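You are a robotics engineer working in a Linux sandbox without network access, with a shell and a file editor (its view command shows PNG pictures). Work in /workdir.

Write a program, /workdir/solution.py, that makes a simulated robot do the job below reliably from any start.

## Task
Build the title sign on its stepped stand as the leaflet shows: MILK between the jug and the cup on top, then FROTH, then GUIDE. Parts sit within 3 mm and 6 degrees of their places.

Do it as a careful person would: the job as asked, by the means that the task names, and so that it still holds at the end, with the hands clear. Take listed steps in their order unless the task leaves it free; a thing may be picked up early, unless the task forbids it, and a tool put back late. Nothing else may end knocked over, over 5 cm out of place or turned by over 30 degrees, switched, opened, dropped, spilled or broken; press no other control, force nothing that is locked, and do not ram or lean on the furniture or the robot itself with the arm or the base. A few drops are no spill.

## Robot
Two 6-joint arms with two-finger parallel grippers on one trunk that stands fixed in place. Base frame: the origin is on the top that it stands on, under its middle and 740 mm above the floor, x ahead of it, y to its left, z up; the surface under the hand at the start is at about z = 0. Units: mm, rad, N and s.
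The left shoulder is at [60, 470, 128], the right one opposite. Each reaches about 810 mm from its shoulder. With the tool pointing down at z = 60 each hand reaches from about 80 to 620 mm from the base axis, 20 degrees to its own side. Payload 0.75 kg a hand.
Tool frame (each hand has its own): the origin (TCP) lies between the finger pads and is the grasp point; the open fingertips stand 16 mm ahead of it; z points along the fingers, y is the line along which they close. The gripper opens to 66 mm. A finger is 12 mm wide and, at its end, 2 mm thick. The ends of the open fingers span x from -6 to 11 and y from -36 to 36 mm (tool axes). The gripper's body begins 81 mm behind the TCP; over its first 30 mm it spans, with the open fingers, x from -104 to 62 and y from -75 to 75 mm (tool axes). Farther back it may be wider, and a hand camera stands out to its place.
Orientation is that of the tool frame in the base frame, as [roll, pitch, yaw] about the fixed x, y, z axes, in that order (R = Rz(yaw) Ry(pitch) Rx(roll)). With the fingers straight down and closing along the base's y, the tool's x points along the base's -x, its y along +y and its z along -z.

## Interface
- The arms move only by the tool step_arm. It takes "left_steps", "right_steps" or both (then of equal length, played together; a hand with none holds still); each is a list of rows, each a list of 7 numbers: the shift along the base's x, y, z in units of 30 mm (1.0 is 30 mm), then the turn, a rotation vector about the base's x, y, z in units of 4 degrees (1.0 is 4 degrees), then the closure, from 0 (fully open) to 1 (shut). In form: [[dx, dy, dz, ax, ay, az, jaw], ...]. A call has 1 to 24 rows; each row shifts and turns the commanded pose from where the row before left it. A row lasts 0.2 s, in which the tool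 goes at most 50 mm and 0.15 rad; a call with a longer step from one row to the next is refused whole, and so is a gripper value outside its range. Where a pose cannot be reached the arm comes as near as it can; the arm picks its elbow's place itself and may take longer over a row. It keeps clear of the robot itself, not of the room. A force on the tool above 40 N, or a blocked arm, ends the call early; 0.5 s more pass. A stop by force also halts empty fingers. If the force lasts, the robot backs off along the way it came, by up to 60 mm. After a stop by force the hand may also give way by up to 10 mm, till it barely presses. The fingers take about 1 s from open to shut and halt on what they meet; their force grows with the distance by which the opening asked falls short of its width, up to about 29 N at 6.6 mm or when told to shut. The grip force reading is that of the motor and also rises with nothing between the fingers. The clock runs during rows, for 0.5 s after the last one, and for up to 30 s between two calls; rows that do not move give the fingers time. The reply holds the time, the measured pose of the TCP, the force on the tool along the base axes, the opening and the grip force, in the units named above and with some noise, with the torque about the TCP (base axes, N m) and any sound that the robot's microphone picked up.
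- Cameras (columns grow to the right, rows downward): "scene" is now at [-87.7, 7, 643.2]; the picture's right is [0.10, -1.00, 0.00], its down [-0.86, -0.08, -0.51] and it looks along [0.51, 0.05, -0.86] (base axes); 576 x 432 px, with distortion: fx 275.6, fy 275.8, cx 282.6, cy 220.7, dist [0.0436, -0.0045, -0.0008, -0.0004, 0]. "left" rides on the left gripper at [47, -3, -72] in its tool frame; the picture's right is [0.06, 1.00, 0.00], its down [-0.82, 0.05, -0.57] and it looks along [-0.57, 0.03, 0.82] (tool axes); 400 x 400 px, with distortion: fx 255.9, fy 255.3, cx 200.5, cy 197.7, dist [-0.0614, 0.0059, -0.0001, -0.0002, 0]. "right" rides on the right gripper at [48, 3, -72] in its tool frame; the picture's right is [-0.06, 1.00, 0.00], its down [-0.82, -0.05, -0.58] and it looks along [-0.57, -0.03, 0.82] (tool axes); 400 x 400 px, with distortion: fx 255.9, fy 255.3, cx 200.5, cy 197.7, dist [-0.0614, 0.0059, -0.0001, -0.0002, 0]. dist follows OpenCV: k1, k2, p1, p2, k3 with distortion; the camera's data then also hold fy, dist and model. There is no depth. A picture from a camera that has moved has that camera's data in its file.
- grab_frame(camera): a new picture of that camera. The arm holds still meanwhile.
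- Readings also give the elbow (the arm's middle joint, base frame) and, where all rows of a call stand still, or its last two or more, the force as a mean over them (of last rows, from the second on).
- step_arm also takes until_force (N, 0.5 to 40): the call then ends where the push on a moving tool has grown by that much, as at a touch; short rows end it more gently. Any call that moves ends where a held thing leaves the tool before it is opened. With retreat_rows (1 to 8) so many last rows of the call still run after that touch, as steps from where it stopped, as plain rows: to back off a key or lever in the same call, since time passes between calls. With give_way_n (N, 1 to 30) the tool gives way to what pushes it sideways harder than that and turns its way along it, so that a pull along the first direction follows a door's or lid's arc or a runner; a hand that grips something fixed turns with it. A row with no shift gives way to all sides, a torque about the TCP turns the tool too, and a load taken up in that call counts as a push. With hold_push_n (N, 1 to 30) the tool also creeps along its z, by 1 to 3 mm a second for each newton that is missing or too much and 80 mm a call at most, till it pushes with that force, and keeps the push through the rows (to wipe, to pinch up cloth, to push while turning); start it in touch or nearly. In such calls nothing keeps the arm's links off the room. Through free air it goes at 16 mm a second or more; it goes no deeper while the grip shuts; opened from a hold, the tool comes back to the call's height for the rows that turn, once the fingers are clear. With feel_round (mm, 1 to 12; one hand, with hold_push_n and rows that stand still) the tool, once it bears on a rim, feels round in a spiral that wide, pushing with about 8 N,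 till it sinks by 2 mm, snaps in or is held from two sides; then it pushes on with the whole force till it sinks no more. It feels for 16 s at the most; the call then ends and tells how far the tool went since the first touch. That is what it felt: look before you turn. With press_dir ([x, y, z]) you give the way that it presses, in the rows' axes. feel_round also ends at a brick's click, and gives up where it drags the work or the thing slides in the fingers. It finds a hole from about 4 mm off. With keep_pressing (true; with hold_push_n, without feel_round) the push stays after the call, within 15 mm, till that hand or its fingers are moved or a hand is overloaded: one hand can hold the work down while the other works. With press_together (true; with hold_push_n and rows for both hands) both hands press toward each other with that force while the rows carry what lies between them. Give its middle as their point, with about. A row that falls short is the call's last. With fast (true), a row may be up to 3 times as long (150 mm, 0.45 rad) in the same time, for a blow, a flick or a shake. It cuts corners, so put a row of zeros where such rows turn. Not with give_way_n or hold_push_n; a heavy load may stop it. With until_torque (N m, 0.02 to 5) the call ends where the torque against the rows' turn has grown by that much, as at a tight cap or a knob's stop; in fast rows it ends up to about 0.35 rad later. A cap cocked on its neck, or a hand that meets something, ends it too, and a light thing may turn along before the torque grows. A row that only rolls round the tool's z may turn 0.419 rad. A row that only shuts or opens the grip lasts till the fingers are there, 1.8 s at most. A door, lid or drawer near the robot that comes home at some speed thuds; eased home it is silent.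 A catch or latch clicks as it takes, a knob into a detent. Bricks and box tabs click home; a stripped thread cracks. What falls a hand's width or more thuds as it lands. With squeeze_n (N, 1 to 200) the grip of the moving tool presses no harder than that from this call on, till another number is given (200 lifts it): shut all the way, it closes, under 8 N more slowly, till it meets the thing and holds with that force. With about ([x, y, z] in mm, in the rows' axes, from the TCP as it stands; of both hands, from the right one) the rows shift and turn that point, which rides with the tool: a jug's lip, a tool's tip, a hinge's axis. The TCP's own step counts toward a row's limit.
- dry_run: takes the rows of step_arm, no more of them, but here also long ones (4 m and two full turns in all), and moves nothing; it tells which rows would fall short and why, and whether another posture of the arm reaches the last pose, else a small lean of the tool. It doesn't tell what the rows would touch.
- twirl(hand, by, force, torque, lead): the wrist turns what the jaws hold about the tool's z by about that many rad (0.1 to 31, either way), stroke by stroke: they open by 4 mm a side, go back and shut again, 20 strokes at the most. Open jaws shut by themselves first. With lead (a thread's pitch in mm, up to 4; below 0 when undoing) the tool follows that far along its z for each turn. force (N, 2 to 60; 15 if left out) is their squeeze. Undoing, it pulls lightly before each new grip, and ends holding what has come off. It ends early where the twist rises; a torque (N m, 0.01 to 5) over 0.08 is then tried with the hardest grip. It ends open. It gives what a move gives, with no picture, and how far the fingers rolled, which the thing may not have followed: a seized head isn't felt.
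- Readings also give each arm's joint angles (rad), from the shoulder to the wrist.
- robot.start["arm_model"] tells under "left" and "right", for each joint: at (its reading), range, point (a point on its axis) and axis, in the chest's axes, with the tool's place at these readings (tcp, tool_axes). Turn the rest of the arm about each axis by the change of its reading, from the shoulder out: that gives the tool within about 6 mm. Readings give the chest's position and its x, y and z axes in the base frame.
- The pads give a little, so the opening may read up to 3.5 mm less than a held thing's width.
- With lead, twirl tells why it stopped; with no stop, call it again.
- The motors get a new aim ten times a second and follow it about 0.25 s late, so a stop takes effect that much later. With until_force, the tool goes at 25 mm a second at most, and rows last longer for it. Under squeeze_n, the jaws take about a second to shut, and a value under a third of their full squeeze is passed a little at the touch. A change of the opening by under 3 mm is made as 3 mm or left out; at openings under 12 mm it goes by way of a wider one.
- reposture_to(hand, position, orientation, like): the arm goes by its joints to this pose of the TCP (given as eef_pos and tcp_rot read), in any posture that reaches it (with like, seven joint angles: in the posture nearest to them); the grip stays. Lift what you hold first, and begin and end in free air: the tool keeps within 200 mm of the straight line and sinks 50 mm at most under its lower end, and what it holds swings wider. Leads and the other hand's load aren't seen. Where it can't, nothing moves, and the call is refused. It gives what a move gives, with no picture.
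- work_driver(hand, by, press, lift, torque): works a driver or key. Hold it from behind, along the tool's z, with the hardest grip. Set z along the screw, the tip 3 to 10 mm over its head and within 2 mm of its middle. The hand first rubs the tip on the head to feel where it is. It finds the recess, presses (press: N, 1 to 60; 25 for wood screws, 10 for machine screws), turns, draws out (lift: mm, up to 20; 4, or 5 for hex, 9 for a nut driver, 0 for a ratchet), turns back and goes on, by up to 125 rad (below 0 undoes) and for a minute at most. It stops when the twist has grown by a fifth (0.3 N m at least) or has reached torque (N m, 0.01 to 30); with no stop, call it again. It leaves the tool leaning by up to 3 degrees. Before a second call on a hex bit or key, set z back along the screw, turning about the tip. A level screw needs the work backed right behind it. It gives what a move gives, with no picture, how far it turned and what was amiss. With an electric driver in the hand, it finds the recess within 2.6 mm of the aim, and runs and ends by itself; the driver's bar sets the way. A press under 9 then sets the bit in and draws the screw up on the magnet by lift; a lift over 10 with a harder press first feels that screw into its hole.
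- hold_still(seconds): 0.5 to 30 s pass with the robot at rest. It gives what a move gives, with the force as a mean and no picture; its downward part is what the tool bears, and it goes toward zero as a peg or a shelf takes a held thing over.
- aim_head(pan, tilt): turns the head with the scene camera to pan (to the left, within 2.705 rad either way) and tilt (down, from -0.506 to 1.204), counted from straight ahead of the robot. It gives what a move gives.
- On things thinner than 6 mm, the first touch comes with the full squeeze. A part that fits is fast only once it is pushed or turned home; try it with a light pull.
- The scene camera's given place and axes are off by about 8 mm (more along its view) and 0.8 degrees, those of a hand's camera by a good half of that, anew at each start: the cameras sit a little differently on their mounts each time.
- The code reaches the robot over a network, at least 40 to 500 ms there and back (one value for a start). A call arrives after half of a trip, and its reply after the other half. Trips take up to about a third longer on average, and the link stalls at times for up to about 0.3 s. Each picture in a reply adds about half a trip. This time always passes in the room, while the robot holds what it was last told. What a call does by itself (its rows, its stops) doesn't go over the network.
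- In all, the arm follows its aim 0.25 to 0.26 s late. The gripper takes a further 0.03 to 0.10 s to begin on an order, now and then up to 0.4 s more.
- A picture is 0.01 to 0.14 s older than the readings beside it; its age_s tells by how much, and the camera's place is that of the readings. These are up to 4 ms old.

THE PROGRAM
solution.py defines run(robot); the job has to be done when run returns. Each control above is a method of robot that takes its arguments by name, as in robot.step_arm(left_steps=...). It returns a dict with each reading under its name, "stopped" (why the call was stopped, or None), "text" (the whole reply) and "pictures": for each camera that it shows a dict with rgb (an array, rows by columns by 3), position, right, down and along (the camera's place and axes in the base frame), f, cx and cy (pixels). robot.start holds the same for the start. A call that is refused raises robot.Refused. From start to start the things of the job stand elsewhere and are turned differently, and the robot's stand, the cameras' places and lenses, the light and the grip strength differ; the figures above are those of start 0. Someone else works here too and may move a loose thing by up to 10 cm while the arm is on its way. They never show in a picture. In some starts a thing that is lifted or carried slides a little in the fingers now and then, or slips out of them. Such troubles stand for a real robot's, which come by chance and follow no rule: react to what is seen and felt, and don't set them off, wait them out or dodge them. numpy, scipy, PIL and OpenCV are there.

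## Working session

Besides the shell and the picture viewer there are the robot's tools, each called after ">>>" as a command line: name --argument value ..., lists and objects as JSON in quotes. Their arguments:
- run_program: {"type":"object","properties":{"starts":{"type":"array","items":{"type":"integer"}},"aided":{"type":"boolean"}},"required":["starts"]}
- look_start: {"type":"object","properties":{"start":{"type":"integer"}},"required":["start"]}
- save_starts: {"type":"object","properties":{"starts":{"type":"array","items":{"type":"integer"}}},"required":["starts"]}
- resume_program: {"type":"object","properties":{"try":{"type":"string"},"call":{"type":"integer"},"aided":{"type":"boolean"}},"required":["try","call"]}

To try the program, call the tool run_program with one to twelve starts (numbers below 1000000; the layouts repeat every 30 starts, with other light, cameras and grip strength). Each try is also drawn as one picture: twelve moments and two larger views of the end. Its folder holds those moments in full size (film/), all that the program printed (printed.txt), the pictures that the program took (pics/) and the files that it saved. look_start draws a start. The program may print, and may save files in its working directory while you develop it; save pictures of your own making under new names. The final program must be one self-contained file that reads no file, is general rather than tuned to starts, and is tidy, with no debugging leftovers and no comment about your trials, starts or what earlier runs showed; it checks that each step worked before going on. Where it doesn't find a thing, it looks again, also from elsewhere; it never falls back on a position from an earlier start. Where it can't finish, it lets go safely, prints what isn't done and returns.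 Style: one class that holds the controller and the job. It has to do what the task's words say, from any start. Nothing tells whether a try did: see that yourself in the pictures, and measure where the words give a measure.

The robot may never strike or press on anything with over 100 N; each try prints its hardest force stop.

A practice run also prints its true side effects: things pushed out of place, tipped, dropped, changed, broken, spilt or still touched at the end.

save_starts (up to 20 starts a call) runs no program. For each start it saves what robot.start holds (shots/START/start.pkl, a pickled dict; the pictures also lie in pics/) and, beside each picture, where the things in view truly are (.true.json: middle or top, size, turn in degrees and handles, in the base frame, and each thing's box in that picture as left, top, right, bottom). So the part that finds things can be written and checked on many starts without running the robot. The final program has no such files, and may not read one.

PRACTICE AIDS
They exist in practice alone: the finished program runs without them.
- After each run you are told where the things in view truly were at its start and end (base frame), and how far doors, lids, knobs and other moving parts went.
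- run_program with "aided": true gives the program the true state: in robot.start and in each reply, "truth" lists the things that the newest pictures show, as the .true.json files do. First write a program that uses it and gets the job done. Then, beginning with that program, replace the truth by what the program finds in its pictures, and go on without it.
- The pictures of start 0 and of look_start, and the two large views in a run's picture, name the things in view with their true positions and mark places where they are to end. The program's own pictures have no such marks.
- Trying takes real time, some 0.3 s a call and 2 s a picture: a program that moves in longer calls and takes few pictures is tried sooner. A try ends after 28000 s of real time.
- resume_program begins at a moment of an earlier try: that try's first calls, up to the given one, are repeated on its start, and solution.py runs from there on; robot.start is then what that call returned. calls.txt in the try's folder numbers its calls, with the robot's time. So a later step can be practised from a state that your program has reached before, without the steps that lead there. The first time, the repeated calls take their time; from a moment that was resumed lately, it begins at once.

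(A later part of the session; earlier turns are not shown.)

```bash
cd /workdir && cat src/c_vision.py src/d_find.py
```

```text
# ---------------------------------------------------------------- cameras

def make_view(picture):
    axes = np.array([picture['right'], picture['down'], picture['along']]).T
    rgb = np.ascontiguousarray(picture['rgb'])
    return Record(pose=frame(picture['position'], Rotation.from_matrix(axes).as_matrix()),
                  parent=None, rgb=rgb, image=rgb.astype(np.float32),
                  focal=np.array([picture['f'], picture['fy']]),
                  centre=np.array([picture['cx'], picture['cy']]),
                  lens=np.array(picture['dist'], float), size=np.array(rgb.shape[1::-1]),
                  mask=np.zeros(rgb.shape[:2], np.uint8), edge_maps=None)


def project(view, points, pose=None):
    """Pixels and depths of points."""
    local = apply(inv(view.pose if pose is None else pose), points)
    depth = np.maximum(local[..., 2], 1.0)
    x, y = local[..., 0] / depth, local[..., 1] / depth
    k1, k2, p1, p2 = view.lens[:4]
    r2 = np.minimum(x * x + y * y, 2.5)
    gain = 1 + r2 * (k1 + k2 * r2)
    u = x * gain + 2 * p1 * x * y + p2 * (r2 + 2 * np.minimum(x * x, 2.5))
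    v = y * gain + 2 * p2 * x * y + p1 * (r2 + 2 * np.minimum(y * y, 2.5))
    return np.stack([u, v], -1) * view.focal + view.centre, local[..., 2]


def pixel_rates(view, points, normals):
    """How fast the points' images move along the normals as the points move."""
    local = apply(inv(view.pose), points)
    x, y = local[:, 0] / local[:, 2], local[:, 1] / local[:, 2]
    r2 = x * x + y * y
    k1, k2 = view.lens[:2]
    gain, scaled = 1 + r2 * (k1 + k2 * r2), normals * view.focal
    radial = (scaled[:, 0] * x + scaled[:, 1] * y) * 2 * (k1 + 2 * k2 * r2)
    a, b = scaled[:, 0] * gain + radial * x, scaled[:, 1] * gain + radial * y
    return np.c_[a, b, -a * x - b * y] / local[:, 2:] @ view.pose[:3, :3].T


def on_plane(view, pixels, height):
    """Where the rays through pixels meet a level plane."""
    matrix = np.diag(np.r_[view.focal, 1])
    matrix[:2, 2] = view.centre
    flat = cv2.undistortPoints(np.array(pixels, float).reshape(-1, 1, 2), matrix, view.lens)
    rays = np.c_[flat[:, 0], np.ones(len(flat))] @ view.pose[:3, :3].T
    eye = view.pose[:3, 3]
    return eye + rays * ((height - eye[2]) / np.minimum(rays[:, 2:], -1e-3))


def in_sight(view, pixels, depths, margin=4):
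    ok = (depths > 15) & ((pixels > margin) & (pixels < view.size - 1 - margin)).all(-1)
    return ok & (pick(view.mask, pixels) == 0)


def pick(image, pixels):
    """The image's values at the nearest pixels."""
    u = np.clip(pixels[..., 0] + 0.5, 0, image.shape[1] - 1).astype(int)
    v = np.clip(pixels[..., 1] + 0.5, 0, image.shape[0] - 1).astype(int)
    return image[v, u]


def hidden(eye, points, things):
    """Which points lie behind any of the things."""
    out = np.zeros(len(points), bool)
    way = unit(points - eye)
    ends = points - 0.8 * way
    for thing in things:
        offset = middle(thing) - eye
        near = np.flatnonzero(offset @ offset - (way @ offset) ** 2 < thing.shape.radius ** 2)
        if not len(near):
            continue
        back = inv(thing.pose)
        own_eye, own_ends = apply(back, eye), apply(back, ends[near])
        for solid in thing.shape.prisms:
            start = solid.axes @ own_eye
            ray = own_ends @ solid.axes.T - start
            ray[np.abs(ray) < 1e-9] = 1e-9
            ta, tb = (solid.low + 0.02 - start) / ray, (solid.high - 0.02 - start) / ray
            enter = np.maximum(np.minimum(ta, tb).max(1), 0)
            leave = np.minimum(np.maximum(ta, tb).min(1), 1)
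            i = np.flatnonzero((enter < leave) & ~out[near])
            if not len(i):
                continue
            p = start[:2] + enter[i, None] * ray[i, :2]
            r = (leave - enter)[i, None] * ray[i, :2]
            side = solid.b - solid.a
            dx, dy = solid.a[:, 0] - p[:, :1], solid.a[:, 1] - p[:, 1:]
            cross = r[:, :1] * side[:, 1] - r[:, 1:] * side[:, 0]
            cross[np.abs(cross) < 1e-12] = 1e-12
            t = (dx * side[:, 1] - dy * side[:, 0]) / cross
            s = (dx * r[:, 1:] - dy * r[:, :1]) / cross
            out[near[i]] = ((t > 0) & (t < 1) & (s >= 0) & (s <= 1)).any(1) | inside(solid, p + r / 2)
    return out


def image_normals(view, points, ways):
    """Pixels of edge points, the edges' normals there and pixels per mm of edge."""
    pixels = project(view, points)[0]
    along = (project(view, points + 0.5 * ways)[0] - pixels) * 2
    return pixels, unit(along[:, ::-1] * (-1, 1)), norm(along, axis=1)


def visible_edges(view, things, blockers, spacing=3.0):
    """Points on the things' edges that the view should show, a few pixels apart."""
    eye, parts = view.pose[:3, 3], []
    for number, thing in enumerate(things):
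        shape = thing.shape
        sight = unit(apply(inv(thing.pose), eye) - shape.points)
        a, b = (shape.normal_a * sight).sum(1), (shape.normal_b * sight).sum(1)
        faces = np.where(shape.kind == SHARP, np.maximum(a, b), np.minimum(a, b)) > 0.02
        points = apply(thing.pose, shape.points)
        i = np.flatnonzero(np.where(shape.kind == ROUNDED, a * b < 0, faces)
                           & in_sight(view, *project(view, points)))
        pixels, normals, scale = image_normals(view, points[i], shape.ways[i] @ thing.pose[:3, :3].T)
        count = np.floor(np.cumsum(np.minimum(scale * shape.span[i] / spacing, 1)))
        keep = np.diff(count, prepend=0) > 0
        parts.append(np.c_[np.full(len(i), number), shape.points[i], points[i], pixels, normals,
                           (a * b < 0)[i]][keep])
    rows = np.vstack(parts)
    rows = rows[~hidden(eye, rows[:, 4:7], blockers)]
    return Record(owner=rows[:, 0].astype(int), local=rows[:, 1:4], points=rows[:, 4:7],
                  pixels=rows[:, 7:9], normals=rows[:, 9:11], outline=rows[:, 11] > 0)


def find_edges(view, pixels, normals, reach, keep=3):
    """Offsets and strengths of the strongest colour steps along each normal."""
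    offsets = steps(reach + 1.5, 0.5)
    sideways = normals[:, ::-1] * (1, -1)
    spots = (pixels[:, None, None] + offsets[:, None, None] * normals[:, None, None]
             + steps(1, 1)[:, None] * sideways[:, None, None])
    spots = spots.reshape(len(pixels), -1, 2).astype(np.float32)
    strip = cv2.remap(view.image, spots[..., 0], spots[..., 1], cv2.INTER_CUBIC,
                      borderMode=cv2.BORDER_REPLICATE).reshape(len(pixels), -1, 3, 3).mean(2)
    slope = norm(strip[:, 4:] + strip[:, 3:-1] - strip[:, 1:-3] - strip[:, :-4], axis=2) / 3
    a, b, c = slope[:, :-2], slope[:, 1:-1], slope[:, 2:]
    peaks = np.where((b >= a) & (b > c), b, 0)
    places = offsets[3:-3] + np.clip(0.25 * (a - c) / np.minimum(a - 2 * b + c, -1e-6), -0.5, 0.5)
    best = np.argsort(-peaks, 1)[:, :keep]
    return np.take_along_axis(places, best, 1), np.take_along_axis(peaks, best, 1)


def edge_weights(misses, strengths, scale):
    """For each edge point, the weight and the miss of its best matching step."""
    quality = np.clip((strengths - 4) / 16, 0, 1) * np.sqrt(strengths / np.maximum(strengths[:, :1], 1))
    weights = quality / (1 + (misses / scale) ** 2) ** 2
    best = weights.argmax(1)[:, None]
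    return np.take_along_axis(weights, best, 1)[:, 0], np.take_along_axis(misses, best, 1)[:, 0]


def agreement(view, things, blockers):
    """For each thing, how well its edges show (0 to 1) and how many points tell."""
    edges = visible_edges(view, things, blockers)
    counts = np.bincount(edges.owner, minlength=len(things))
    if not counts.any():
        return np.zeros(len(things)), counts
    weights = edge_weights(*find_edges(view, edges.pixels, edges.normals, 2.5), 1.2)[0]
    return np.bincount(edges.owner, weights, len(things)) / np.maximum(counts, 1), counts


def fit(view, things, blockers, movers, covariance, reaches, start=None):
    """Nudges the movers (things, or the view) till the things' edges match the picture.

    Returns the nudges and their covariance; the prior is zero with `covariance`.
    """
    everyone = [view] + list(blockers) + [t for t in things if not among(t, blockers)]
    rest = {id(t): t.pose for t in everyone + list(movers)}
    column = {id(m): 6 * i for i, m in enumerate(movers)}

    def arrange(nudges):
        motions = {id(m): nudge(rest[id(m)], nudges[column[id(m)]:][:6]) @ inv(rest[id(m)])
                   for m in movers}
        for thing in everyone:
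            thing.pose = rest[id(thing)]
            for link in ancestry(thing):
                if id(link) in motions:
                    thing.pose = motions[id(link)] @ thing.pose

    prior = normal = inv(covariance)
    nudges = np.zeros(len(prior)) if start is None else start.copy()
    arrange(nudges)
    for reach in reaches:
        edges = visible_edges(view, things, blockers)
        if len(edges.owner) < 5:
            break
        offsets, strengths = find_edges(view, edges.pixels, edges.normals, reach)
        rates = pixel_rates(view, edges.points, edges.normals)
        slopes = np.zeros((len(rates), len(prior)))
        for number, thing in enumerate(things):
            own = edges.owner == number
            for link, sign in [(view, -1)] + [(link, 1) for link in ancestry(thing)]:
                if id(link) in column:
                    lever = np.cross(edges.points[own] - link.pose[:3, 3], rates[own])
                    slopes[own, column[id(link)]:column[id(link)] + 6] += sign * np.c_[rates[own], lever]
        change = np.zeros(len(prior))
        for round_ in range(6):
            scale = max(0.5, reach * 0.6 ** (round_ + 1))
            weights, misses = edge_weights(offsets - (slopes @ change)[:, None], strengths, scale)
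            weighted = slopes.T * (weights / (2 * scale) ** 2)
            normal = prior + weighted @ slopes
            change += np.linalg.solve(normal, weighted @ misses - prior @ (nudges + change))
        nudges += change
        arrange(nudges)
    return nudges, inv(normal)


def edge_maps(view):
    """How much each pixel looks like an edge, for eight directions of its normal."""
    if view.edge_maps is None:
        soft = cv2.GaussianBlur(np.sqrt(view.image + 8), (0, 0), 1.0)
        gx, gy = cv2.Sobel(soft, -1, 1, 0), cv2.Sobel(soft, -1, 0, 1)
        xx, xy, yy = (gx * gx).sum(2), (gx * gy).sum(2), (gy * gy).sum(2)
        maps = []
        for angle in np.arange(8) * np.pi / 8:
            c, s = np.cos(angle), np.sin(angle)
            across = np.sqrt(np.maximum(c * c * xx + 2 * c * s * xy + s * s * yy, 0))
            along = np.sqrt(np.maximum(s * s * xx - 2 * c * s * xy + c * c * yy, 0))
            strength = np.tanh(np.maximum(across - 1.5 * along - 0.5, 0) / 4).astype(np.float32)
            strength[view.mask > 0] = 0.15
            strength = cv2.GaussianBlur(strength, (0, 0), 1.5)
            strength[[0, -1]] = strength[:, [0, -1]] = 0.15
            maps.append(strength)
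        view.edge_maps = np.stack(maps, -1)
    return view.edge_maps


def edge_support(view, pixels, normals):
    """Mean edge likeness of sets of pixels (sets by points by 2) with the given normals."""
    direction = np.round(np.arctan2(normals[:, 1], normals[:, 0]) / np.pi * 8).astype(int) % 8
    u, v = np.moveaxis(np.clip(pixels + 0.5, 0, view.size - 1).astype(int), -1, 0)
    return edge_maps(view)[v, u, direction].mean(-1)


def camera_guesses(view, things, span, count=4):
    """Likely camera poses, when the picture may be up to `span` pixels off the map."""
    edges = visible_edges(view, things, things, 8)
    if len(edges.owner) < 10:
        return []
    distance = np.median(project(view, edges.points)[1])
    slides, found = lattice(steps(span, 2), steps(span, 2)), []
    for roll, zoom in product(steps(span / 6, 1.5), steps(span / 450, 0.04)):
        pose = view.pose @ shift(z=zoom * distance) @ turn(z=roll)
        pixels = project(view, edges.points, pose)[0]
        support = edge_support(view, pixels + slides[:, None], edges.normals @ rot((0, 0, roll * DEG))[:2, :2])
        du, dv = slides[support.argmax()] / view.focal / 1.1
        found.append((support.max(), pose @ frame(axes=rot((dv, -du, 0)))))
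    return [pose for _, pose in sorted(found, key=lambda item: -item[0])[:count]]


def pose_guesses(view, things, blockers, poses, slides, count=4):
    """The likeliest of the poses of things[0], each with its best slide; the rest ride on it."""
    rest, found = [thing.pose for thing in things], []
    for pose in poses:
        for thing, own in zip(things, rest):
            thing.pose = pose @ inv(rest[0]) @ own
        edges = visible_edges(view, things, things + list(blockers))
        i = np.arange(len(edges.owner))[::len(edges.owner) // 150 + 1]
        if len(i) >= 10:
            pixels = project(view, edges.points[i] + slides[:, None])[0]
            support = edge_support(view, pixels, edges.normals[i])
            found.append((support.max(), frame(slides[support.argmax()]) @ pose))
    for thing, own in zip(things, rest):
        thing.pose = own
    return [pose for _, pose in sorted(found, key=lambda item: -item[0])[:count]]


# Outline of one finger in the tool frame, with its inner tip at y = 0.
FINGER_LINES = (((-2.8, 0.25, 13), (-24, 6.14, -45), 16), ((0.75, -0.05, 16), (5.75, -0.02, 16), 5),
                ((8.88, 3.7, 12), (14.3, 15.35, -15), 12))
FINGER_TIP = np.array([(-1.75, 0, 16), (8.25, 0, 16), (8.3, 2.2, 16), (14.3, 15.4, -15),
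                       (20, 21, -30), (28, 8, -48), (28, 26, -48), (30, 8, -58), (-27, 6.8, -52),
                       (-29, 7.5, -60), (-27, 26, -55), (-10, 20, -20)])
FINGER_ROOT = np.vstack([FINGER_TIP[5:11], lattice((-22, 25), (8, 60), (-72,))])


def camera_mount(view, nominal, opening):
    """The camera's true pose in the tool frame, from the outline of the open fingers."""
    points, ways = [], []
    for side, (number, (start, end, count)) in product((1, -1), enumerate(FINGER_LINES)):
        line = (np.linspace(start, end, count) + (0, opening / 2, 0)) * (1, side, 1)
        points.append(line)
        ways.append(np.tile(unit(line[1] - line[0]) * (side if number else -side), (count, 1)))
    points, ways = np.vstack(points), np.vstack(ways)
    view.pose = nominal
    normals = image_normals(view, points, ways)[1]
    shade = cv2.GaussianBlur(np.log(view.image.mean(2) + 15), (0, 0), 1.5)
    slope = np.dstack([cv2.Sobel(shade, -1, 1, 0), cv2.Sobel(shade, -1, 0, 1)])
    slides = lattice(steps(14, 1), steps(10, 1), steps(20, 1.5))
    darkening = (pick(slope, project(view, points - slides[:, None])[0]) * normals).sum(-1)
    change = np.r_[slides[darkening.clip(-1, 1).mean(1).argmin()], 0, 0, 0]
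    for reach in (4, 2, 2):
        view.pose = nudge(nominal, change)
        pixels, normals, _ = image_normals(view, points, ways)
        offsets, strengths = find_edges(view, pixels, normals, reach, 1)
        ok = (strengths[:, 0] > 10) & in_sight(view, pixels, 100)
        found = (pixels + offsets * normals)[ok]

        def misses(step):
            seen = project(view, points[ok], nudge(nominal, step))[0]
            return np.r_[((seen - found) * normals[ok]).sum(1) / 0.3, step / (5, 5, 8, .01, .01, .01)]

        change = least_squares(misses, change, loss='soft_l1', x_scale='jac').x
    return nudge(nominal, change)


def mask_hull(view, points, pose=None):
    """Masks the part of the picture that the points' hull covers."""
    between = [points + (point - points) * share for point in points for share in (0.25, 0.5, 1)]
    pixels = project(view, np.vstack(between), pose)[0].clip(-3000, 3000)
    hull = cv2.convexHull(pixels.round().astype(np.int32))
    cv2.fillConvexPoly(view.mask, hull, 1)
    cv2.polylines(view.mask, [hull], True, 1, 6)


def mask_fingers(view, mount, opening):
    for side, part in product((1, -1), (FINGER_TIP, FINGER_ROOT)):
        mask_hull(view, (part + (0, opening / 2, 0)) * (1, side, 1), mount)


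# ---------------------------------------------------------------- finding things

GRID_X, GRID_Y = np.arange(-160, 760, 4.0), np.arange(-800, 800, 4.0)
HEAD_AIMS = ((0, 1.05), (-0.6, 1.0), (0.6, 1.0))
# Paint, height and apparent size of the large things as the head sees them.
FOOTPRINTS = {'stand': ('brown', 60, 284, 210), 'rack': ('pale', 25, 188, 115),
              'rail5': ('tan', 14, 280, 30), 'rail6': ('tan', 14, 280, 30)}
# A loose piece stands on its tab or lies on either face.
RESTS = (shift(z=TAB), shift(z=THICK / 2) @ turn(x=-90), shift(z=THICK / 2) @ turn(x=90))
LOOSE = spread(np.eye(4), (3, 3, 0.4), (0.5, 0.5, 5))
IN_RACK = (0.8, 0.7, 0.25), (0.4, 0.4, 2.5)


def paint_masks(view):
    """Sorts the pixels by colour, judged against the green of the table."""
    logs = np.log(cv2.GaussianBlur(view.image, (0, 0), 0.7) + 4)
    red, blue, light = logs[..., 0] - logs[..., 1], logs[..., 2] - logs[..., 1], logs[..., 1]
    lit, table = (light > 4) & (view.mask == 0), np.array([-0.14, -0.14, 5.0])
    for _ in range(5):
        near = lit & (np.hypot(red - table[0], blue - table[1]) < 0.08)
        if near.sum() > 500:
            table = np.array([np.median(part[near]) for part in (red, blue, light)])
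    red, blue, light = red - table[0], blue - table[1], light - table[2]
    masks = {'green': (red < 0.09) & (red > -0.17) & (np.abs(blue) < 0.1) & (light > -0.8),
             'blue': (red < -0.05) & (red > -0.45) & (blue > 0.25) & (light > -0.8),
             'pale': (red > 0.075) & (red < 0.25) & (np.abs(blue) < 0.14) & (light > -0.75),
             'tan': (red > 0.25) & (red < 0.52) & (blue < -0.13) & (light > -0.6),
             'brown': (red > 0.25) & (red < 0.6) & (light < -0.55),
             'orange': (red > 0.56) & (blue < -0.36) & (light > -1.3)}
    halo = cv2.dilate(masks['orange'].astype(np.uint8), np.ones((7, 7))) > 0
    masks['white'] = masks['pale'] & (light > -0.4) & ~halo
    return {paint: mask & (view.mask == 0) for paint, mask in masks.items()}


def silhouettes(view, things, margin=1):
    """The pixels that the things' prisms cover, taken as boxes."""
    mask = np.zeros(view.mask.shape, np.uint8)
    for thing in things:
        for solid in thing.shape.prisms:
            if solid.paint == 'green':
                continue
            corners = lattice(*zip(solid.low, solid.high))
            if thing.kind == 'stand' and solid.paint == 'brown':
                corners = np.array([(u, v, w) for u, v in solid.a for w in (solid.low[2], solid.high[2])])
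            pixels, depths = project(view, apply(thing.pose, corners @ solid.axes))
            if (depths > 15).sum() > 2:
                hull = cv2.convexHull(pixels[depths > 15].clip(-3000, 3000).round().astype(np.int32))
                cv2.fillConvexPoly(mask, hull, 1)
    return cv2.dilate(mask, np.ones((2 * margin + 1,) * 2, np.uint8)) > 0


def footprint_matches(view, mask, height, length, width, count):
    """Level poses at which a rectangle of this size is best filled by the mask."""
    pixels, depths = project(view, lattice(GRID_X, GRID_Y, [height]))
    plan = (pick(mask, pixels) & in_sight(view, pixels, depths)).reshape(len(GRID_X), -1).astype(np.float32)
    offsets, yaws, fills = steps(np.hypot(length, width) / 2 + 16, 4), np.arange(-180, 0, 3), []
    for yaw in yaws:
        local = np.abs(apply(turn(z=-yaw), lattice(offsets, offsets, [0]))[:, :2])
        beyond = (local - (length / 2, width / 2)).max(1).reshape(len(offsets), -1)
        body, rim = beyond <= 0, (beyond > 4) & (beyond < 16)
        fills.append(cv2.filter2D(plan, -1, body / body.sum() - 0.6 * rim / rim.sum(),
                                  borderType=cv2.BORDER_CONSTANT))
    best, way, found = np.max(fills, 0), np.argmax(fills, 0), []
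    while len(found) < count and best.max() > 0.3:
        i, j = np.unravel_index(best.argmax(), best.shape)
        found.append(level(GRID_X[i], GRID_Y[j], 0, yaws[way[i, j]]))
        local = np.abs(apply(inv(found[-1]), lattice(GRID_X, GRID_Y, [0]))[:, :2])
        best[(local < (length * 0.7, width * 0.8)).all(1).reshape(best.shape)] = 0
    return found


def sightings(view, things):
    """Paint and middle pixel of each patch of a piece's colour that the things don't explain."""
    masks, found = paint_masks(view), []
    for paint in ('orange', 'white'):
        alike = [t for t in things if paint == 'white' or t.kind not in ('stand', 'rack')]
        mask = masks[paint] & ~silhouettes(view, alike, 2)
        joined = cv2.morphologyEx(mask.astype(np.uint8), cv2.MORPH_CLOSE, np.ones((3, 3)))
        count, labels, stats, middles = cv2.connectedComponentsWithStats(joined)
        for i in range(1, count):
            place = on_plane(view, middles[i], 25)[0]
            scale = norm(place - view.pose[:3, 3]) / view.focal[0]
            area, extent = stats[i, 4] * scale ** 2, stats[i, 2:4].max() * scale
            if area < (60 if paint == 'orange' else 120) or extent > 95 or not within_reach(place):
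                continue
            patch = (labels == i).astype(np.uint8)
            ring = cv2.dilate(patch, np.ones((11, 11))) > cv2.dilate(patch, np.ones((5, 5)))
            merit = masks['green'][ring].mean() + min(area / 500, 1) + (paint == 'orange')
            found.append(Record(paint=paint, place=place, pixel=middles[i], merit=merit))
    return sorted(found, key=lambda sighting: -sighting.merit)


def within_reach(place):
    nearest = min(norm((place - shoulder(side))[:2]) for side in SIDES.values())
    return place[0] > -120 and abs(place[1]) < 680 and 115 < nearest < 720 and norm(place[:2]) > 65


def clutter_heights(view, known):
    """For each cell of the table, how tall something unknown standing there could be."""
    masks = paint_masks(view)
    bare = (masks['green'] | masks['blue'] | known).astype(np.uint8)
    bare = cv2.morphologyEx(bare, cv2.MORPH_CLOSE, np.ones((6, 6)))
    cells = lattice(GRID_X, GRID_Y, [0])
    heights, covered = np.zeros(len(cells)), np.arange(len(cells))
    for height in range(0, 300, 10):
        pixels, depths = project(view, cells[covered] + (0, 0, height))
        covered = covered[(pick(bare, pixels) == 0) & in_sight(view, pixels, depths)]
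        heights[covered] += 10
    return cv2.dilate(heights.reshape(len(GRID_X), -1), np.ones((5, 5)))


def cell_values(grid, points):
    return pick(grid, (points[:, 1::-1] - (GRID_Y[0], GRID_X[0])) / 4)


def best_fit(view, thing, blockers, guesses, doubt, reaches=(4, 2, 2)):
    """Fits one thing from each guess; returns the best evidence, score and pose."""
    best = -np.inf, 0.0, thing.pose
    for guess in guesses:
        thing.pose = guess
        fit(view, [thing], blockers + [thing], [thing], doubt, reaches)
        (score,), (count,) = agreement(view, [thing], blockers + [thing])
        if (score - 0.4) * count > best[0] and count > 5:
            best = (score - 0.4) * count, score * count / (count + 5), thing.pose
    return best


def level_slides(reach, step):
    return lattice(steps(reach, step), steps(reach, step), [0])


def resting_guesses(view, thing, blockers, pixel, floor):
    """Likely poses of a loose piece that shows at this pixel, on a surface of this height."""
    guesses = []
    for rest in RESTS:
        centre = apply(rest, (0, 0, FOOT + 19))
        place = on_plane(view, pixel, floor + centre[2])[0]
        poses = [frame(place) @ turn(z=yaw) @ frame(-centre) @ rest for yaw in range(0, 360, 10)]
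        thing.pose = poses[0]
        guesses += pose_guesses(view, [thing], blockers, poses, level_slides(22, 2))
    return guesses
```

```bash
cd /workdir && cat src/e_arm.py src/f_plan.py
```

```text
# ---------------------------------------------------------------- arm geometry

SIDES = {'left': 1, 'right': -1}
UPPER_ARM, FOREARM, HAND = np.array([60.0, 0, 300]), 300.0, 200.0
TOOL_AXES = np.array([[0, 0, 1], [0, 1, 0], [-1, 0, 0.0]])
JOINT_LOW = np.array([-1.2, -1.4, 0.1, -2.2, 0.2, -2.98])
JOINT_HIGH = np.array([2.4, 1.18, 3.0, 2.2, 2.14, 2.98])
FULL_OPENING, FINGERTIP = 66.0, np.array([3.0, 0, 16])
DOWN = turn(y=180)
MOST_SAG = 0.05


def shoulder(side):
    return np.array([60.0, 470.0 * side, 128.1])


def chain(side, joints):
    """The tool's pose, and each joint's axis and a point on it."""
    place, axes, ways, points = shoulder(side), np.eye(3), [], []
    links = (((0, 0, -side), 0, (0, 0, 0)), ((0, 1, 0), 0, UPPER_ARM),
             ((0, 1, 0), -np.pi / 2, (0, 0, 0)), ((-side, 0, 0), 0, (FOREARM, 0, 0)),
             ((0, 1, 0), 0, (0, 0, 0)), ((-side, 0, 0), 0, (HAND, 0, 0)))
    for angle, (way, offset, link) in zip(joints, links):
        ways.append(axes @ way)
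        points.append(place)
        axes = axes @ rot(np.multiply(way, angle + offset))
        place = place + axes @ link
    return frame(place, axes @ TOOL_AXES), np.array(ways), np.array(points)


def joints_for(side, pose):
    """Elbow-up joint angles for a tool pose; None if it is too far off."""
    wrist = pose[:3, 3] - HAND * pose[:3, 2] - shoulder(side)
    upper, reach = norm(UPPER_ARM), norm(wrist)
    if not 60 < reach < upper + FOREARM - 0.5:
        return None
    swing = np.arctan2(wrist[1], wrist[0])
    slope = np.arctan2(np.hypot(*wrist[:2]), wrist[2])
    upper_slope = slope - np.arccos((upper ** 2 + reach ** 2 - FOREARM ** 2) / (2 * upper * reach))
    fore_slope = slope + np.arccos((FOREARM ** 2 + reach ** 2 - upper ** 2) / (2 * FOREARM * reach))
    lift = upper_slope - np.arctan2(UPPER_ARM[0], UPPER_ARM[2])
    own = (rot((0, 0, swing)) @ rot((0, fore_slope - np.pi / 2, 0))).T @ pose[:3, :3] @ TOOL_AXES.T
    return np.array([-side * swing, lift, fore_slope - lift, -side * np.arctan2(own[1, 0], -own[2, 0]),
                     np.arccos(np.clip(own[0, 0], -1, 1)), -side * np.arctan2(own[0, 1], own[0, 2])])


# An arm's errors: joint offsets, then nudges of the tool and of the arm's base.
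ARM_DOUBT = np.r_[np.array([1.5, 1, 1, 3, 2, 2]) * DEG, [1.5] * 3, [0.4 * DEG] * 3,
                  [3.5] * 3, [0.4 * DEG] * 3]


def mountings(side, errors):
    """The true base and tool, each relative to the one that the readings assume."""
    root = frame(shoulder(side))
    return nudge(root, errors[12:]) @ inv(root), nudge(np.eye(4), errors[6:12])


def error_rates(side, joints, at):
    """How a pose at the place `at`, carried by the tool, changes with the arm's errors."""
    tool, ways, points = chain(side, joints)
    columns = [np.c_[np.cross(ways, at - points), ways]]
    for axes, origin in ((tool[:3, :3].T, tool[:3, 3]), (np.eye(3), shoulder(side))):
        columns += [np.c_[axes, np.zeros((3, 3))], np.c_[np.cross(axes, at - origin), axes]]
    return np.vstack(columns).T


def dead_band(side, joints):
    """How far each joint's command leads the joint while friction holds it back."""
    wrist = chain(side, joints)[2][4] - shoulder(side)
    return np.array([1.5, 2.4 + 0.021 * np.hypot(*wrist[:2]), 5, 3.5, 3.5, 2]) * 1e-3


def box_points(low, high, spacing):
    axes = [np.linspace(a, b, max(2, int(np.ceil((b - a) / spacing)) + 1)) for a, b in zip(low, high)]
    points = lattice(*axes)
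    return points[((points == low) | (points == high)).any(1)]


def finger_points():
    rows = []
    for back in (0, 5, 10, 16, 23, 31, 38, 46, 55, 64):
        low, high = -2 - 0.365 * back, np.interp(back, (0, 31, 46, 64), (8.3, 14.3, 20, 28))
        outer = np.interp(back, (0, 31, 46, 64), (2.5, 15.4, 21, 26))
        rows.append(lattice(np.linspace(low, high, 2 + int(back / 15)), (0.093 * back, outer), (16 - back,)))
    return np.vstack(rows + [box_points((-28, 8, -81), (28, 40, -58), 16)])


FINGER_POINTS = finger_points()
HAND_POINTS = np.vstack([box_points(*box) for box in (
    ((-25, -75, -111), (25, 75, -81), 15), ((35, -18, -100), (62, 18, -68), 12),
    ((-104, -23, -140), (-30, 23, -90), 18), ((-40, -40, -235), (40, 40, -111), 28))])


def hand_points(opening):
    finger = FINGER_POINTS + (0, opening / 2, 0)
    return np.vstack([finger, finger * (1, -1, 1), HAND_POINTS])


def robot_parts():
    """The camera's pole and the arms' bases."""
    parts = [obstacle(np.eye(4), ((-48, -48, 0), (48, 48, 25)), ((-50, -25, 0), (25, 25, 130)),
                      ((-95, -25, 130), (0, 25, 330)), ((-170, -40, 330), (-40, 40, 700)))]
    for side, yaw in product(SIDES.values(), (0, 30, 60)):
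        parts.append(obstacle(level(*shoulder(side)[:2], 0, yaw), ((-75, -75, 0), (75, 75, 170))))
    return parts


def arm_outlines(side, joints):
    """Sets of points whose hulls cover an arm's base, its links and its hand."""
    tool, _, pivots = chain(side, joints)
    cube = lattice(*[(-50, 50)] * 3)
    return [lattice((-190, 110), (-110, 110), (0, 30)) + pivots[0] * (1, 1, 0),
            apply(tool, lattice((-110, 70), (-80, 80), (-200, 20)))] + [
        np.vstack([a + cube, b + cube]) for a, b in zip([pivots[0] * (1, 1, 0), *pivots[1:4]], pivots[1:5])]


def clearance(points, things):
    """The least distance from the points to the things' boxes; negative inside one."""
    least = 100.0
    for thing in things:
        local = apply(inv(thing.pose), points)
        local = local[((local > thing.shape.low - least) & (local < thing.shape.high + least)).all(1)]
        if len(local):
            low, high = thing.shape.boxes[:, 0, None], thing.shape.boxes[:, 1, None]
            beyond = np.maximum(low - local, local - high)
            distance = norm(np.maximum(beyond, 0), axis=2) + np.minimum(beyond.max(2), 0)
            least = min(least, distance.min())
            if least < 0:
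                break
    return least


# ---------------------------------------------------------------- grips

def is_rail(thing):
    return thing.kind.startswith('rail')


def face_grip(x, z, facing, lean):
    """The tool in a part's frame: fingertips at (x, z), camera and lean toward `facing` x."""
    return shift(x, 0, z) @ turn(z=90 + 90 * facing) @ turn(y=180 - lean) @ frame(-FINGERTIP)


def make_grip(pose, cost, width, facing):
    return Record(pose=pose, cost=cost, width=width, facing=facing)


def piece_grips(kind):
    """Grips on a piece's two faces, with the pads well on the material."""
    glyph = SHAPES[kind].prisms[0]
    pad = lattice(steps(4, 2) + FINGERTIP[0], [0], FINGERTIP[2] - np.array([0.5, 2, 4, 6, 9]))
    grips = []
    for facing, lean in product((1, -1), (0, 10, 20, 30, 38)):
        options = []
        for x, depth in product(steps(12, 2), (7, 10, 13, 16)):
            pose = face_grip(x, glyph.high[1] - depth, facing, lean)
            cover = inside(glyph, apply(pose, pad)[:, [0, 2]]).mean()
            cost = 8 * (1 - cover) + abs(x) / 12 + abs(depth - 13) / 4 + (lean / 25) ** 2
            options.append((cost, x, pose))
        chosen = []
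        for cost, x, pose in sorted(options, key=lambda item: item[0]):
            if len(chosen) < 3 and all(abs(x - other) >= 6 for other in chosen):
                chosen.append(x)
                grips.append(make_grip(pose, cost, THICK, facing))
    return grips


def foot_grips():
    """Grips across the foot's ends, by which a lying piece can be stood up."""
    return [make_grip(turn(z=180 * face) @ shift(0, 0.5, -0.5) @ turn(z=90) @ turn(y=180 - lean)
                      @ turn(z=180) @ frame(-FINGERTIP), 12 + abs(lean - 45) / 5, 34, 0)
            for face, lean in product((0, 1), (41, 45, 49))]


def rail_grips():
    return [make_grip(face_grip(facing * offset, 7, facing, lean), (offset / 30) ** 2 + (lean / 22) ** 2,
                      28, facing)
            for facing, offset, lean in product((1, -1), (-20, 0, 20, 40, 60), (0, 10, 20, 30, 40))]


GRIPS = {kind: piece_grips(kind) + foot_grips() for kind in GLYPHS}
GRIPS.update(rail5=rail_grips(), rail6=rail_grips())
```

```bash
cd /workdir && cat src/g_core.py
```

```text
# A step that could not be done as planned; the job looks again and goes on.
Setback = RuntimeError
SEEN = 0.5


class SignBuilder:
    """Holds the map of the table, drives both arms and does the job."""

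    def __init__(self, robot):
        self.robot = robot
        self.covariance = np.zeros((0, 0))
        self.things = []
        self.obstacles = robot_parts()
        self.clutter = np.zeros((len(GRID_X), len(GRID_Y)))
        self.placed = {}
        self.arms = [self.make_arm(name) for name in SIDES]
        self.head = Record(errors=np.zeros(6), state=self.new_state(spread(np.eye(4), (6, 6, 10), 0.7)))

    def make_arm(self, name):
        start = self.robot.start
        arm = Record(name=name, side=SIDES[name], errors=np.zeros(len(ARM_DOUBT)),
                     state=self.new_state(np.diag(ARM_DOUBT ** 2)), local=np.eye(4), sag=np.zeros(6),
                     lead=np.zeros(6), held=None, hold=None, grip=None, parked=False)
        self.read(arm, start)
        arm.command, arm.aim, arm.opening = arm.joints, arm.joints, arm.width
        view = make_view(start['pictures'][name])
        arm.mount = camera_mount(view, inv(chain(arm.side, arm.joints)[0]) @ view.pose, arm.width)
        return arm

    # ------------------------------------------------------------ the map

    def new_state(self, covariance):
        """Adds unknowns to the joint estimate; returns their indices."""
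        count = len(self.covariance)
        self.covariance = np.pad(self.covariance, (0, len(covariance)))
        self.covariance[count:, count:] = covariance
        return np.arange(count, len(self.covariance))

    def put_on_map(self, thing, pose, place, angle, parent=None):
        """Notes where a thing is, give or take `place` mm and `angle` degrees."""
        self.carry(thing, pose)
        thing.pose, thing.parent = pose, parent
        if thing.state is None:
            thing.state = self.new_state(np.eye(6))
        self.covariance[thing.state] = self.covariance[:, thing.state] = 0
        self.loosen(thing, place, angle)
        if not among(thing, self.things):
            self.things.append(thing)
        return thing

    def take_off_map(self, thing):
        gone = self.family(thing)
        self.things = [other for other in self.things if not among(other, gone)]
        self.placed = {seat: part for seat, part in self.placed.items() if not among(part, gone)}

    def loosen(self, thing, place, angle):
        """Allows for a slide and a turn; single numbers mean on a level."""
        level_axes = np.isscalar(place)
        self.covariance[np.ix_(thing.state, thing.state)] += spread(
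            np.eye(4) if level_axes else thing.pose, (place, place, 0.05) if level_axes else place,
            (0.02, 0.02, angle) if level_axes else angle)

    def family(self, thing):
        return [other for other in self.things if among(thing, ancestry(other))]

    def carry(self, thing, pose):
        """Moves a thing on the map, with all that rides on it."""
        motion = pose @ inv(thing.pose)
        for member in self.family(thing):
            member.pose = motion @ member.pose

    def all_of(self, *kinds):
        return [thing for thing in self.things if thing.kind in kinds]

    @property
    def stand(self):
        return self.all_of('stand')[0]

    def missing(self, kinds):
        """Those of the job's things of these kinds that are not on the map."""
        return [kind for kind in kinds for _ in range(INVENTORY[kind] - len(self.all_of(kind)))]

    def refine(self, view, things, lead=None, guesses=(), needed=0.4):
        """Fits things to a picture; if they match, updates the map and the calibration.

        Guesses for the pose of `lead` (a thing or the view) are tried as well.
        """
        movers = [view]
        for thing in things:
            movers += [link for link in ancestry(thing) if not among(link, movers)]
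        links = np.zeros((6 * len(movers), len(self.covariance)))
        links[:6, view.state] = view.rates
        for number, thing in enumerate(movers[1:], 1):
            links[6 * number:6 * number + 6, thing.state] = np.eye(6)
        prior = links @ self.covariance @ links.T
        prior[:6, :6] += view.jitter
        blockers = self.things + view.riders
        saved = [(item, item.pose) for item in [view] + blockers]

        def trial(subjects, reaches, start):
            nudges, posterior = fit(view, subjects, blockers, movers, prior, reaches, start)
            scores, counts = agreement(view, subjects, blockers)
            for item, pose in saved:
                item.pose = pose
            surprise = nudges @ np.linalg.solve(prior, nudges)
            return Record(nudges=nudges, posterior=posterior, scores=scores, surprise=surprise,
                          score=scores @ counts / (counts.sum() + 5),
                          evidence=(scores - 0.3) @ counts - surprise / 4)

        trials = [trial(things, reaches, None) for reaches in ((3, 2, 2), (8, 5, 3, 2))]
        for guess in guesses:
            start = np.concatenate([gap(guess, lead.pose) * (mover is lead) for mover in movers])
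            trials.append(trial(things, (6, 4, 3, 2), start))
        best = max(trials, key=lambda result: result.evidence)
        matching = [thing for thing, score in zip(things, best.scores) if score > 0.3]
        if 0 < len(matching) < len(things):
            best = trial(matching, (3, 2), best.nudges)
        if best.score < needed or best.surprise > 80 + 5 * len(movers):
            return False
        gain = self.covariance @ links.T @ inv(prior)
        self.covariance -= gain @ (prior - best.posterior) @ gain.T
        self.covariance = (self.covariance + self.covariance.T) / 2
        change = gain @ best.nudges
        for thing in sorted(self.things, key=lambda t: -len(list(ancestry(t)))):
            self.carry(thing, nudge(thing.pose, change[thing.state]))
        for body in self.arms + [self.head]:
            body.errors = body.errors + change[body.state]
        seen_from = nudge(view.pose, best.nudges[:6])
        for rider in view.riders:
            rider.pose = seen_from @ inv(view.pose) @ rider.pose
        view.pose = seen_from
        if view.arm is not None:
            view.arm.local = np.eye(4)
            view.arm.local = view.pose @ inv(self.tool(view.arm) @ view.arm.mount)
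        return True

    # ------------------------------------------------------------ looking

    def snap(self, arm):
        """A picture from a hand's camera, posed by the calibrated readings."""
        view = make_view(self.robot.grab_frame(camera=arm.name)['pictures'][arm.name])
        self.covariance[arm.state, arm.state] += (0.01 * ARM_DOUBT) ** 2
        arm.local = np.eye(4)
        view.pose = self.tool(arm) @ arm.mount
        view.arm, view.state, view.riders = arm, arm.state, []
        view.rates = error_rates(arm.side, arm.joints + arm.errors[:6], view.pose[:3, 3])
        view.jitter = spread(view.pose, 0.6, 0.2)
        mask_fingers(view, arm.mount, max(arm.width, arm.grip.width if arm.held else 0))
        if arm.held:
            arm.held.pose, arm.held.parent = self.tool(arm) @ arm.hold, view
            view.riders.append(arm.held)
        return view

    def head_view(self, pan, tilt):
        self.robot.aim_head(pan=pan, tilt=tilt)
        view = make_view(self.robot.grab_frame(camera='scene')['pictures']['scene'])
        view.pose = view.pose @ nudge(np.eye(4), self.head.errors)
        view.arm, view.state, view.riders = None, self.head.state, []
        view.rates, view.jitter = np.kron(np.eye(2), view.pose[:3, :3]), spread(view.pose, 1.5, 0.15)
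        for arm in self.arms:
            for outline in arm_outlines(arm.side, arm.joints):
                mask_hull(view, outline)
        self.absorb(view)
        return view

    def look(self, arm):
        """Takes a picture with a hand's camera and brings the map up to date."""
        view = self.snap(arm)
        self.absorb(view)
        if arm.held and self.track_held(view) < 0.35:
            raise Setback('the part in the hand cannot be made out')
        return view

    def absorb(self, view):
        things = self.showing(view)
        if things:
            doubt = view.rates @ self.covariance[np.ix_(view.state, view.state)] @ view.rates.T
            span = 3 * view.focal[0] * np.sqrt(np.trace(doubt[3:, 3:]) + np.trace(doubt[:3, :3]) / 250 ** 2)
            self.refine(view, things, view, camera_guesses(view, things, min(span, 40)) if span > 9 else ())

    def showing(self, view, least=12):
        """The things of which the view should show enough to judge them."""
        if not self.things:
            return []
        edges = visible_edges(view, self.things, self.things + view.riders)
        counts = np.bincount(edges.owner, minlength=len(self.things))
        return [thing for thing, count in zip(self.things, counts) if count >= least]

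    def score(self, view, thing):
        scores, counts = agreement(view, [thing], self.things + view.riders)
        return scores[0] * counts[0] / (counts[0] + 5)

    def confirm(self, view, thing):
        """Whether the view shows the thing where the map has it, or so near that it can be put right."""
        if self.score(view, thing) > SEEN + 0.1:
            return True
        root = list(ancestry(thing))[-1]
        family = [root] + [member for member in self.family(root) if member is not root]
        others = [other for other in self.things + view.riders if not among(other, family)]
        swing = min(15, 900 / root.shape.radius)
        poses = [root.pose @ frame(axes=root.pose[:3, :3].T) @ turn(z=yaw) @ frame(axes=root.pose[:3, :3])
                 for yaw in steps(swing, swing / 5)]
        self.loosen(root, 4, swing / 3)
        self.refine(view, self.showing(view) or [thing], root,
                    pose_guesses(view, family, others, poses, level_slides(12, 1)))
        return self.score(view, thing) > SEEN

    def track_held(self, view):
        """Fits the held part, which may have slid or swung between the pads; returns the score."""
        arm = view.arm
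        part, tool = arm.held, view.pose @ inv(arm.mount)
        expected, pivot = tool @ arm.hold, tool @ frame(FINGERTIP - (0, 0, 4))
        doubt = spread(tool, (1.5, 0.5, 1.5), (1.5, 3, 1.5))
        _, score, pose = best_fit(view, part, self.things, [expected], doubt, (5, 3, 2))
        if score < 0.65:
            swung = [pivot @ turn(y=angle) @ inv(pivot) @ expected for angle in steps(24, 2)]
            slides = lattice(steps(9, 1), [0], steps(9, 1)) @ tool[:3, :3].T
            guesses = pose_guesses(view, [part], self.things, swung, slides, 6)
            _, other_score, other = best_fit(view, part, self.things, guesses, doubt, (5, 3, 2))
            if other_score > score + 0.05:
                score, pose = other_score, other
        part.pose, arm.hold = pose, inv(tool) @ pose
        return score

    def vantage(self, target, distance=190, azimuth=None, slope=50, arms=None, either_side=False):
        """An arm and a tool pose from which its camera sees the target, as nearly as asked as can be."""
        options = []
        for arm, yaw, dip, range_ in product(arms or self.arms, range(-180, 180, 15), (42, 50, 60, 70, 82),
                                             (distance, distance + 60)):
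            eye = target - range_ * (turn(z=yaw) @ turn(y=dip))[:3, 0]
            pose = frame(eye) @ turn(z=yaw) @ turn(y=105 + dip) @ frame(-arm.mount[:3, 3])
            joints = self.joints(arm, pose)
            if joints is None or joints[2] < 0.6:
                continue
            period = 180 if either_side else 360
            off = 0 if azimuth is None else abs((yaw - azimuth + period / 2) % period - period / 2)
            cost = (off / 25) ** 2 + ((dip - slope) / 18) ** 2 + (range_ - distance) / 50
            options.append((cost + 0.4 * np.abs(joints - arm.joints).sum(), arm, pose, eye, joints))
        probes = target + lattice((-8, 8), (-8, 8), (-8, 10))
        options.sort(key=lambda option: option[0])
        for most_hidden in (0, 4, 8):
            for _, arm, pose, eye, joints in options:
                covers = [t for t in self.things if clearance(target[None], [t]) > 8]
                if hidden(eye, probes, covers).sum() <= most_hidden and self.room(arm, joints) > 25 \
                        and self.swept(arm, joints)[:, 2].min() > 85:
                    return arm, pose
        raise Setback('no place to look from')

    def look_at(self, target, *wishes, **more_wishes):
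        arm, pose = self.vantage(target, *wishes, **more_wishes)
        arm.opening = FULL_OPENING
        self.travel(arm, pose)
        return self.look(arm)

    # ------------------------------------------------------------ moving

    def read(self, arm, reply):
        axes = Rotation.from_euler('xyz', reply[arm.name + '_tcp_rot']).as_matrix()
        joints = joints_for(arm.side, frame(reply[arm.name + '_eef_pos'], axes))
        coarse = np.delete(reply[arm.name + '_joint angles'], 2)
        arm.joints = joints if joints is not None and np.abs(joints - coarse).max() < 0.05 else coarse
        arm.width = reply[arm.name + '_grip_width']

    def tool(self, arm, joints=None):
        """Where the tool truly is at these readings (by default the present ones)."""
        base, hand = mountings(arm.side, arm.errors)
        joints = arm.joints if joints is None else joints
        return arm.local @ base @ chain(arm.side, joints + arm.errors[:6])[0] @ hand

    def joints(self, arm, pose):
        """The readings at which the tool truly has this pose; None if out of reach."""
        base, hand = mountings(arm.side, arm.errors)
        joints = joints_for(arm.side, inv(arm.local @ base) @ pose @ inv(hand))
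        if joints is None:
            return None
        joints = joints - arm.errors[:6]
        return joints if ((joints > JOINT_LOW) & (joints < JOINT_HIGH)).all() else None

    def rows(self, arm, commands):
        poses = [chain(arm.side, joints)[0] for joints in [arm.command] + commands]
        closure = float(np.clip(1 - arm.opening / FULL_OPENING, 0, 1))
        return [(gap(b, a) / np.repeat((30, 4 * DEG), 3)).tolist() + [closure]
                for a, b in zip(poses, poses[1:])]

    def send(self, arm, commands):
        """Plays joint commands, one a row, and watches for stops and for a lost part."""
        arm.parked = False
        for first in range(0, len(commands), 24):
            batch = commands[first:first + 24]
            reply = self.robot.step_arm(**{arm.name + '_steps': self.rows(arm, batch)})
            arm.command = batch[-1]
            for each in self.arms:
                self.read(each, reply)
            if reply['stopped']:
                arm.command = arm.aim = arm.joints
            if arm.held and arm.width < arm.grip.width - 5:
                self.last_seen = apply(self.tool(arm) @ arm.hold, arm.held.shape.middle)
                arm.held = None
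                raise Setback('the part slipped out of the fingers')
            if reply['stopped']:
                raise Setback('the arm was stopped: ' + reply['stopped'])

    def follow(self, arm, path, pace=45.0, free=True):
        """Goes through joint waypoints at `pace` mm a row, allowing for sag and friction.

        In free air the sag is learned anew from where the arm comes to rest.
        """
        commands, before, last = [arm.command], arm.joints, arm.joints if free else arm.aim
        for joints in path:
            band, way = dead_band(arm.side, joints), joints - last
            arm.lead = np.where(np.abs(way) > 1.5e-3, np.sign(way), arm.lead)
            start, end = commands[-1], joints + arm.sag + band * arm.lead
            samples = [chain(arm.side, q)[0]
                       for q in np.linspace(start, end, 2 + int(np.abs(end - start).sum() * 3))]
            strides = np.max([apart(a, b) for a, b in zip(samples, samples[1:])], 0) * (len(samples) - 1)
            count = int(max(strides[0] / pace, strides[1] / (pace / 6))) + 1
            commands += list(np.linspace(start, end, count + 1)[1:])
            last = joints
        arm.aim = last
        self.send(arm, commands[1:] + [commands[-1]] * (pace > 20))
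        if free:
            lag = arm.command - arm.joints
            if np.abs(lag).max() > 3 * MOST_SAG:
                raise Setback('the arm fell short')
            moved = (np.abs(way) > 2e-3) & (np.abs(arm.joints - before) > 2e-3)
            sag = np.where(moved, lag - band * arm.lead, np.clip(arm.sag, lag - band, lag + band))
            arm.sag = sag.clip(-MOST_SAG, MOST_SAG)
            arm.lead = ((lag - arm.sag) / band).clip(-1, 1)

    def glide(self, arm, poses, pace=12.0, free=True):
        """Takes the tool through poses along straight lines."""
        path, last = [], self.tool(arm, None if free else arm.aim)
        for pose in poses:
            step = gap(pose, last)
            count = int(norm(step[:3]) / 25) + 1
            path += [self.joints(arm, nudge(last, step * (k + 1) / count)) for k in range(count)]
            last = pose
        if any(joints is None for joints in path):
            raise Setback('out of reach')
        self.follow(arm, path, pace, free)

    def settle(self, arm, pose, tolerance, point=FINGERTIP, tries=4):
        """Brings a point of the tool to rest within `tolerance`, and twice that in height."""
        for attempt in range(tries + 1):
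            miss = apply(self.tool(arm), point) - apply(pose, point)
            if attempt == tries or norm(miss * (1, 1, 0.5)) < tolerance and apart(self.tool(arm), pose)[1] < 1:
                return miss
            self.glide(arm, [pose])

    def set_jaws(self, arm, opening):
        arm.opening = opening
        self.send(arm, [arm.command])

    def swept(self, arm, joints):
        """Points on the hand, the forearm and what the hand holds."""
        tool, (_, _, pivots) = self.tool(arm, joints), chain(arm.side, joints)
        points = [apply(tool, hand_points(max(arm.width, arm.opening))),
                  np.linspace(pivots[2], pivots[4], 8) - (0, 0, 40)]
        if arm.held:
            points.append(apply(tool @ arm.hold, box_points(arm.held.shape.low, arm.held.shape.high, 12)))
        return np.vstack(points)

    def space(self, points, but=()):
        """How far the points keep from the table, its clutter and the things on the map."""
        things = [thing for thing in self.things + self.obstacles if not among(thing, but)]
        return min(clearance(points, things), (points[:, 2] - 0.7 * cell_values(self.clutter, points)).min())

    def room(self, arm, joints):
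        return self.space(self.swept(arm, joints))

    def raised(self, arm, joints, height, pull):
        """The posture with the tool higher up and drawn toward the shoulder."""
        pose = self.tool(arm, joints)
        inward = unit((shoulder(arm.side) - pose[:3, 3]) * (1, 1, 0))
        for extra in range(0, 150, 15):
            joints = self.joints(arm, frame(inward * (pull + extra) + (0, 0, height)) @ pose)
            if joints is not None and joints[2] > 0.55:
                return joints
        return None

    def route(self, arm, goal):
        """Joint waypoints to the goal that keep clear of everything on the map."""
        start, best = arm.joints, Record(lack=np.inf, danger=True)
        rooms = [self.room(arm, joints) for joints in (start, goal)]
        ends = [self.tool(arm, joints)[:3, 3] for joints in (start, goal)]
        hanging = ends[0][2] - self.swept(arm, start)[:, 2].min()
        floor = 80 + hanging if norm(ends[0] - ends[1]) > 100 else 0
        for pull, rise in product((0, 80, -60, 160), (0, 25, 50, 90, 140, 200)):
            top = max(ends[0][2], ends[1][2], floor) + rise
            path = [self.raised(arm, joints, top - end[2], pull) for joints, end in zip((start, goal), ends)]
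            if any(joints is None for joints in path):
                continue
            path, lack, danger = [start] + path + [goal], 0.0, False
            samples = [np.linspace(a, b, 2 + int(np.abs(b - a) @ (22, 20, 20, 10, 10, 6)))[1:]
                       for a, b in zip(path, path[1:])]
            for joints in np.vstack(samples):
                place, room = self.tool(arm, joints)[:3, 3], self.room(arm, joints)
                wanted = min([25] + [own - 3 + 0.25 * norm(place - end) for own, end in zip(rooms, ends)])
                lack, danger = max(lack, wanted - room), danger or room < min(wanted - 4, 8)
                if (danger, lack) > (best.danger, best.lack):
                    break
            if (danger, lack) < (best.danger, best.lack):
                best = Record(lack=lack, danger=danger, path=path[1:])
            if lack == 0:
                break
        if best.danger:
            raise Setback('no clear way')
        return best.path

    def travel(self, arm, pose, make_way=True):
        """Takes the tool to a pose in free air, the other arm first making way."""
        if make_way:
            self.park(*[other for other in self.arms if other is not arm])
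        arm.local = np.eye(4)
        goal = self.joints(arm, pose)
        if goal is None:
            raise Setback('out of reach')
        path = self.route(arm, goal)
        path = [b for a, b in zip([arm.joints] + path, path) if np.abs(b - a).max() > 0.01] or [goal]
        self.follow(arm, path)

    def park(self, *arms):
        for arm in arms:
            if not arm.parked:
                self.travel(arm, shift(230, 470 * arm.side, 300) @ DOWN, make_way=False)
                arm.parked = True
```

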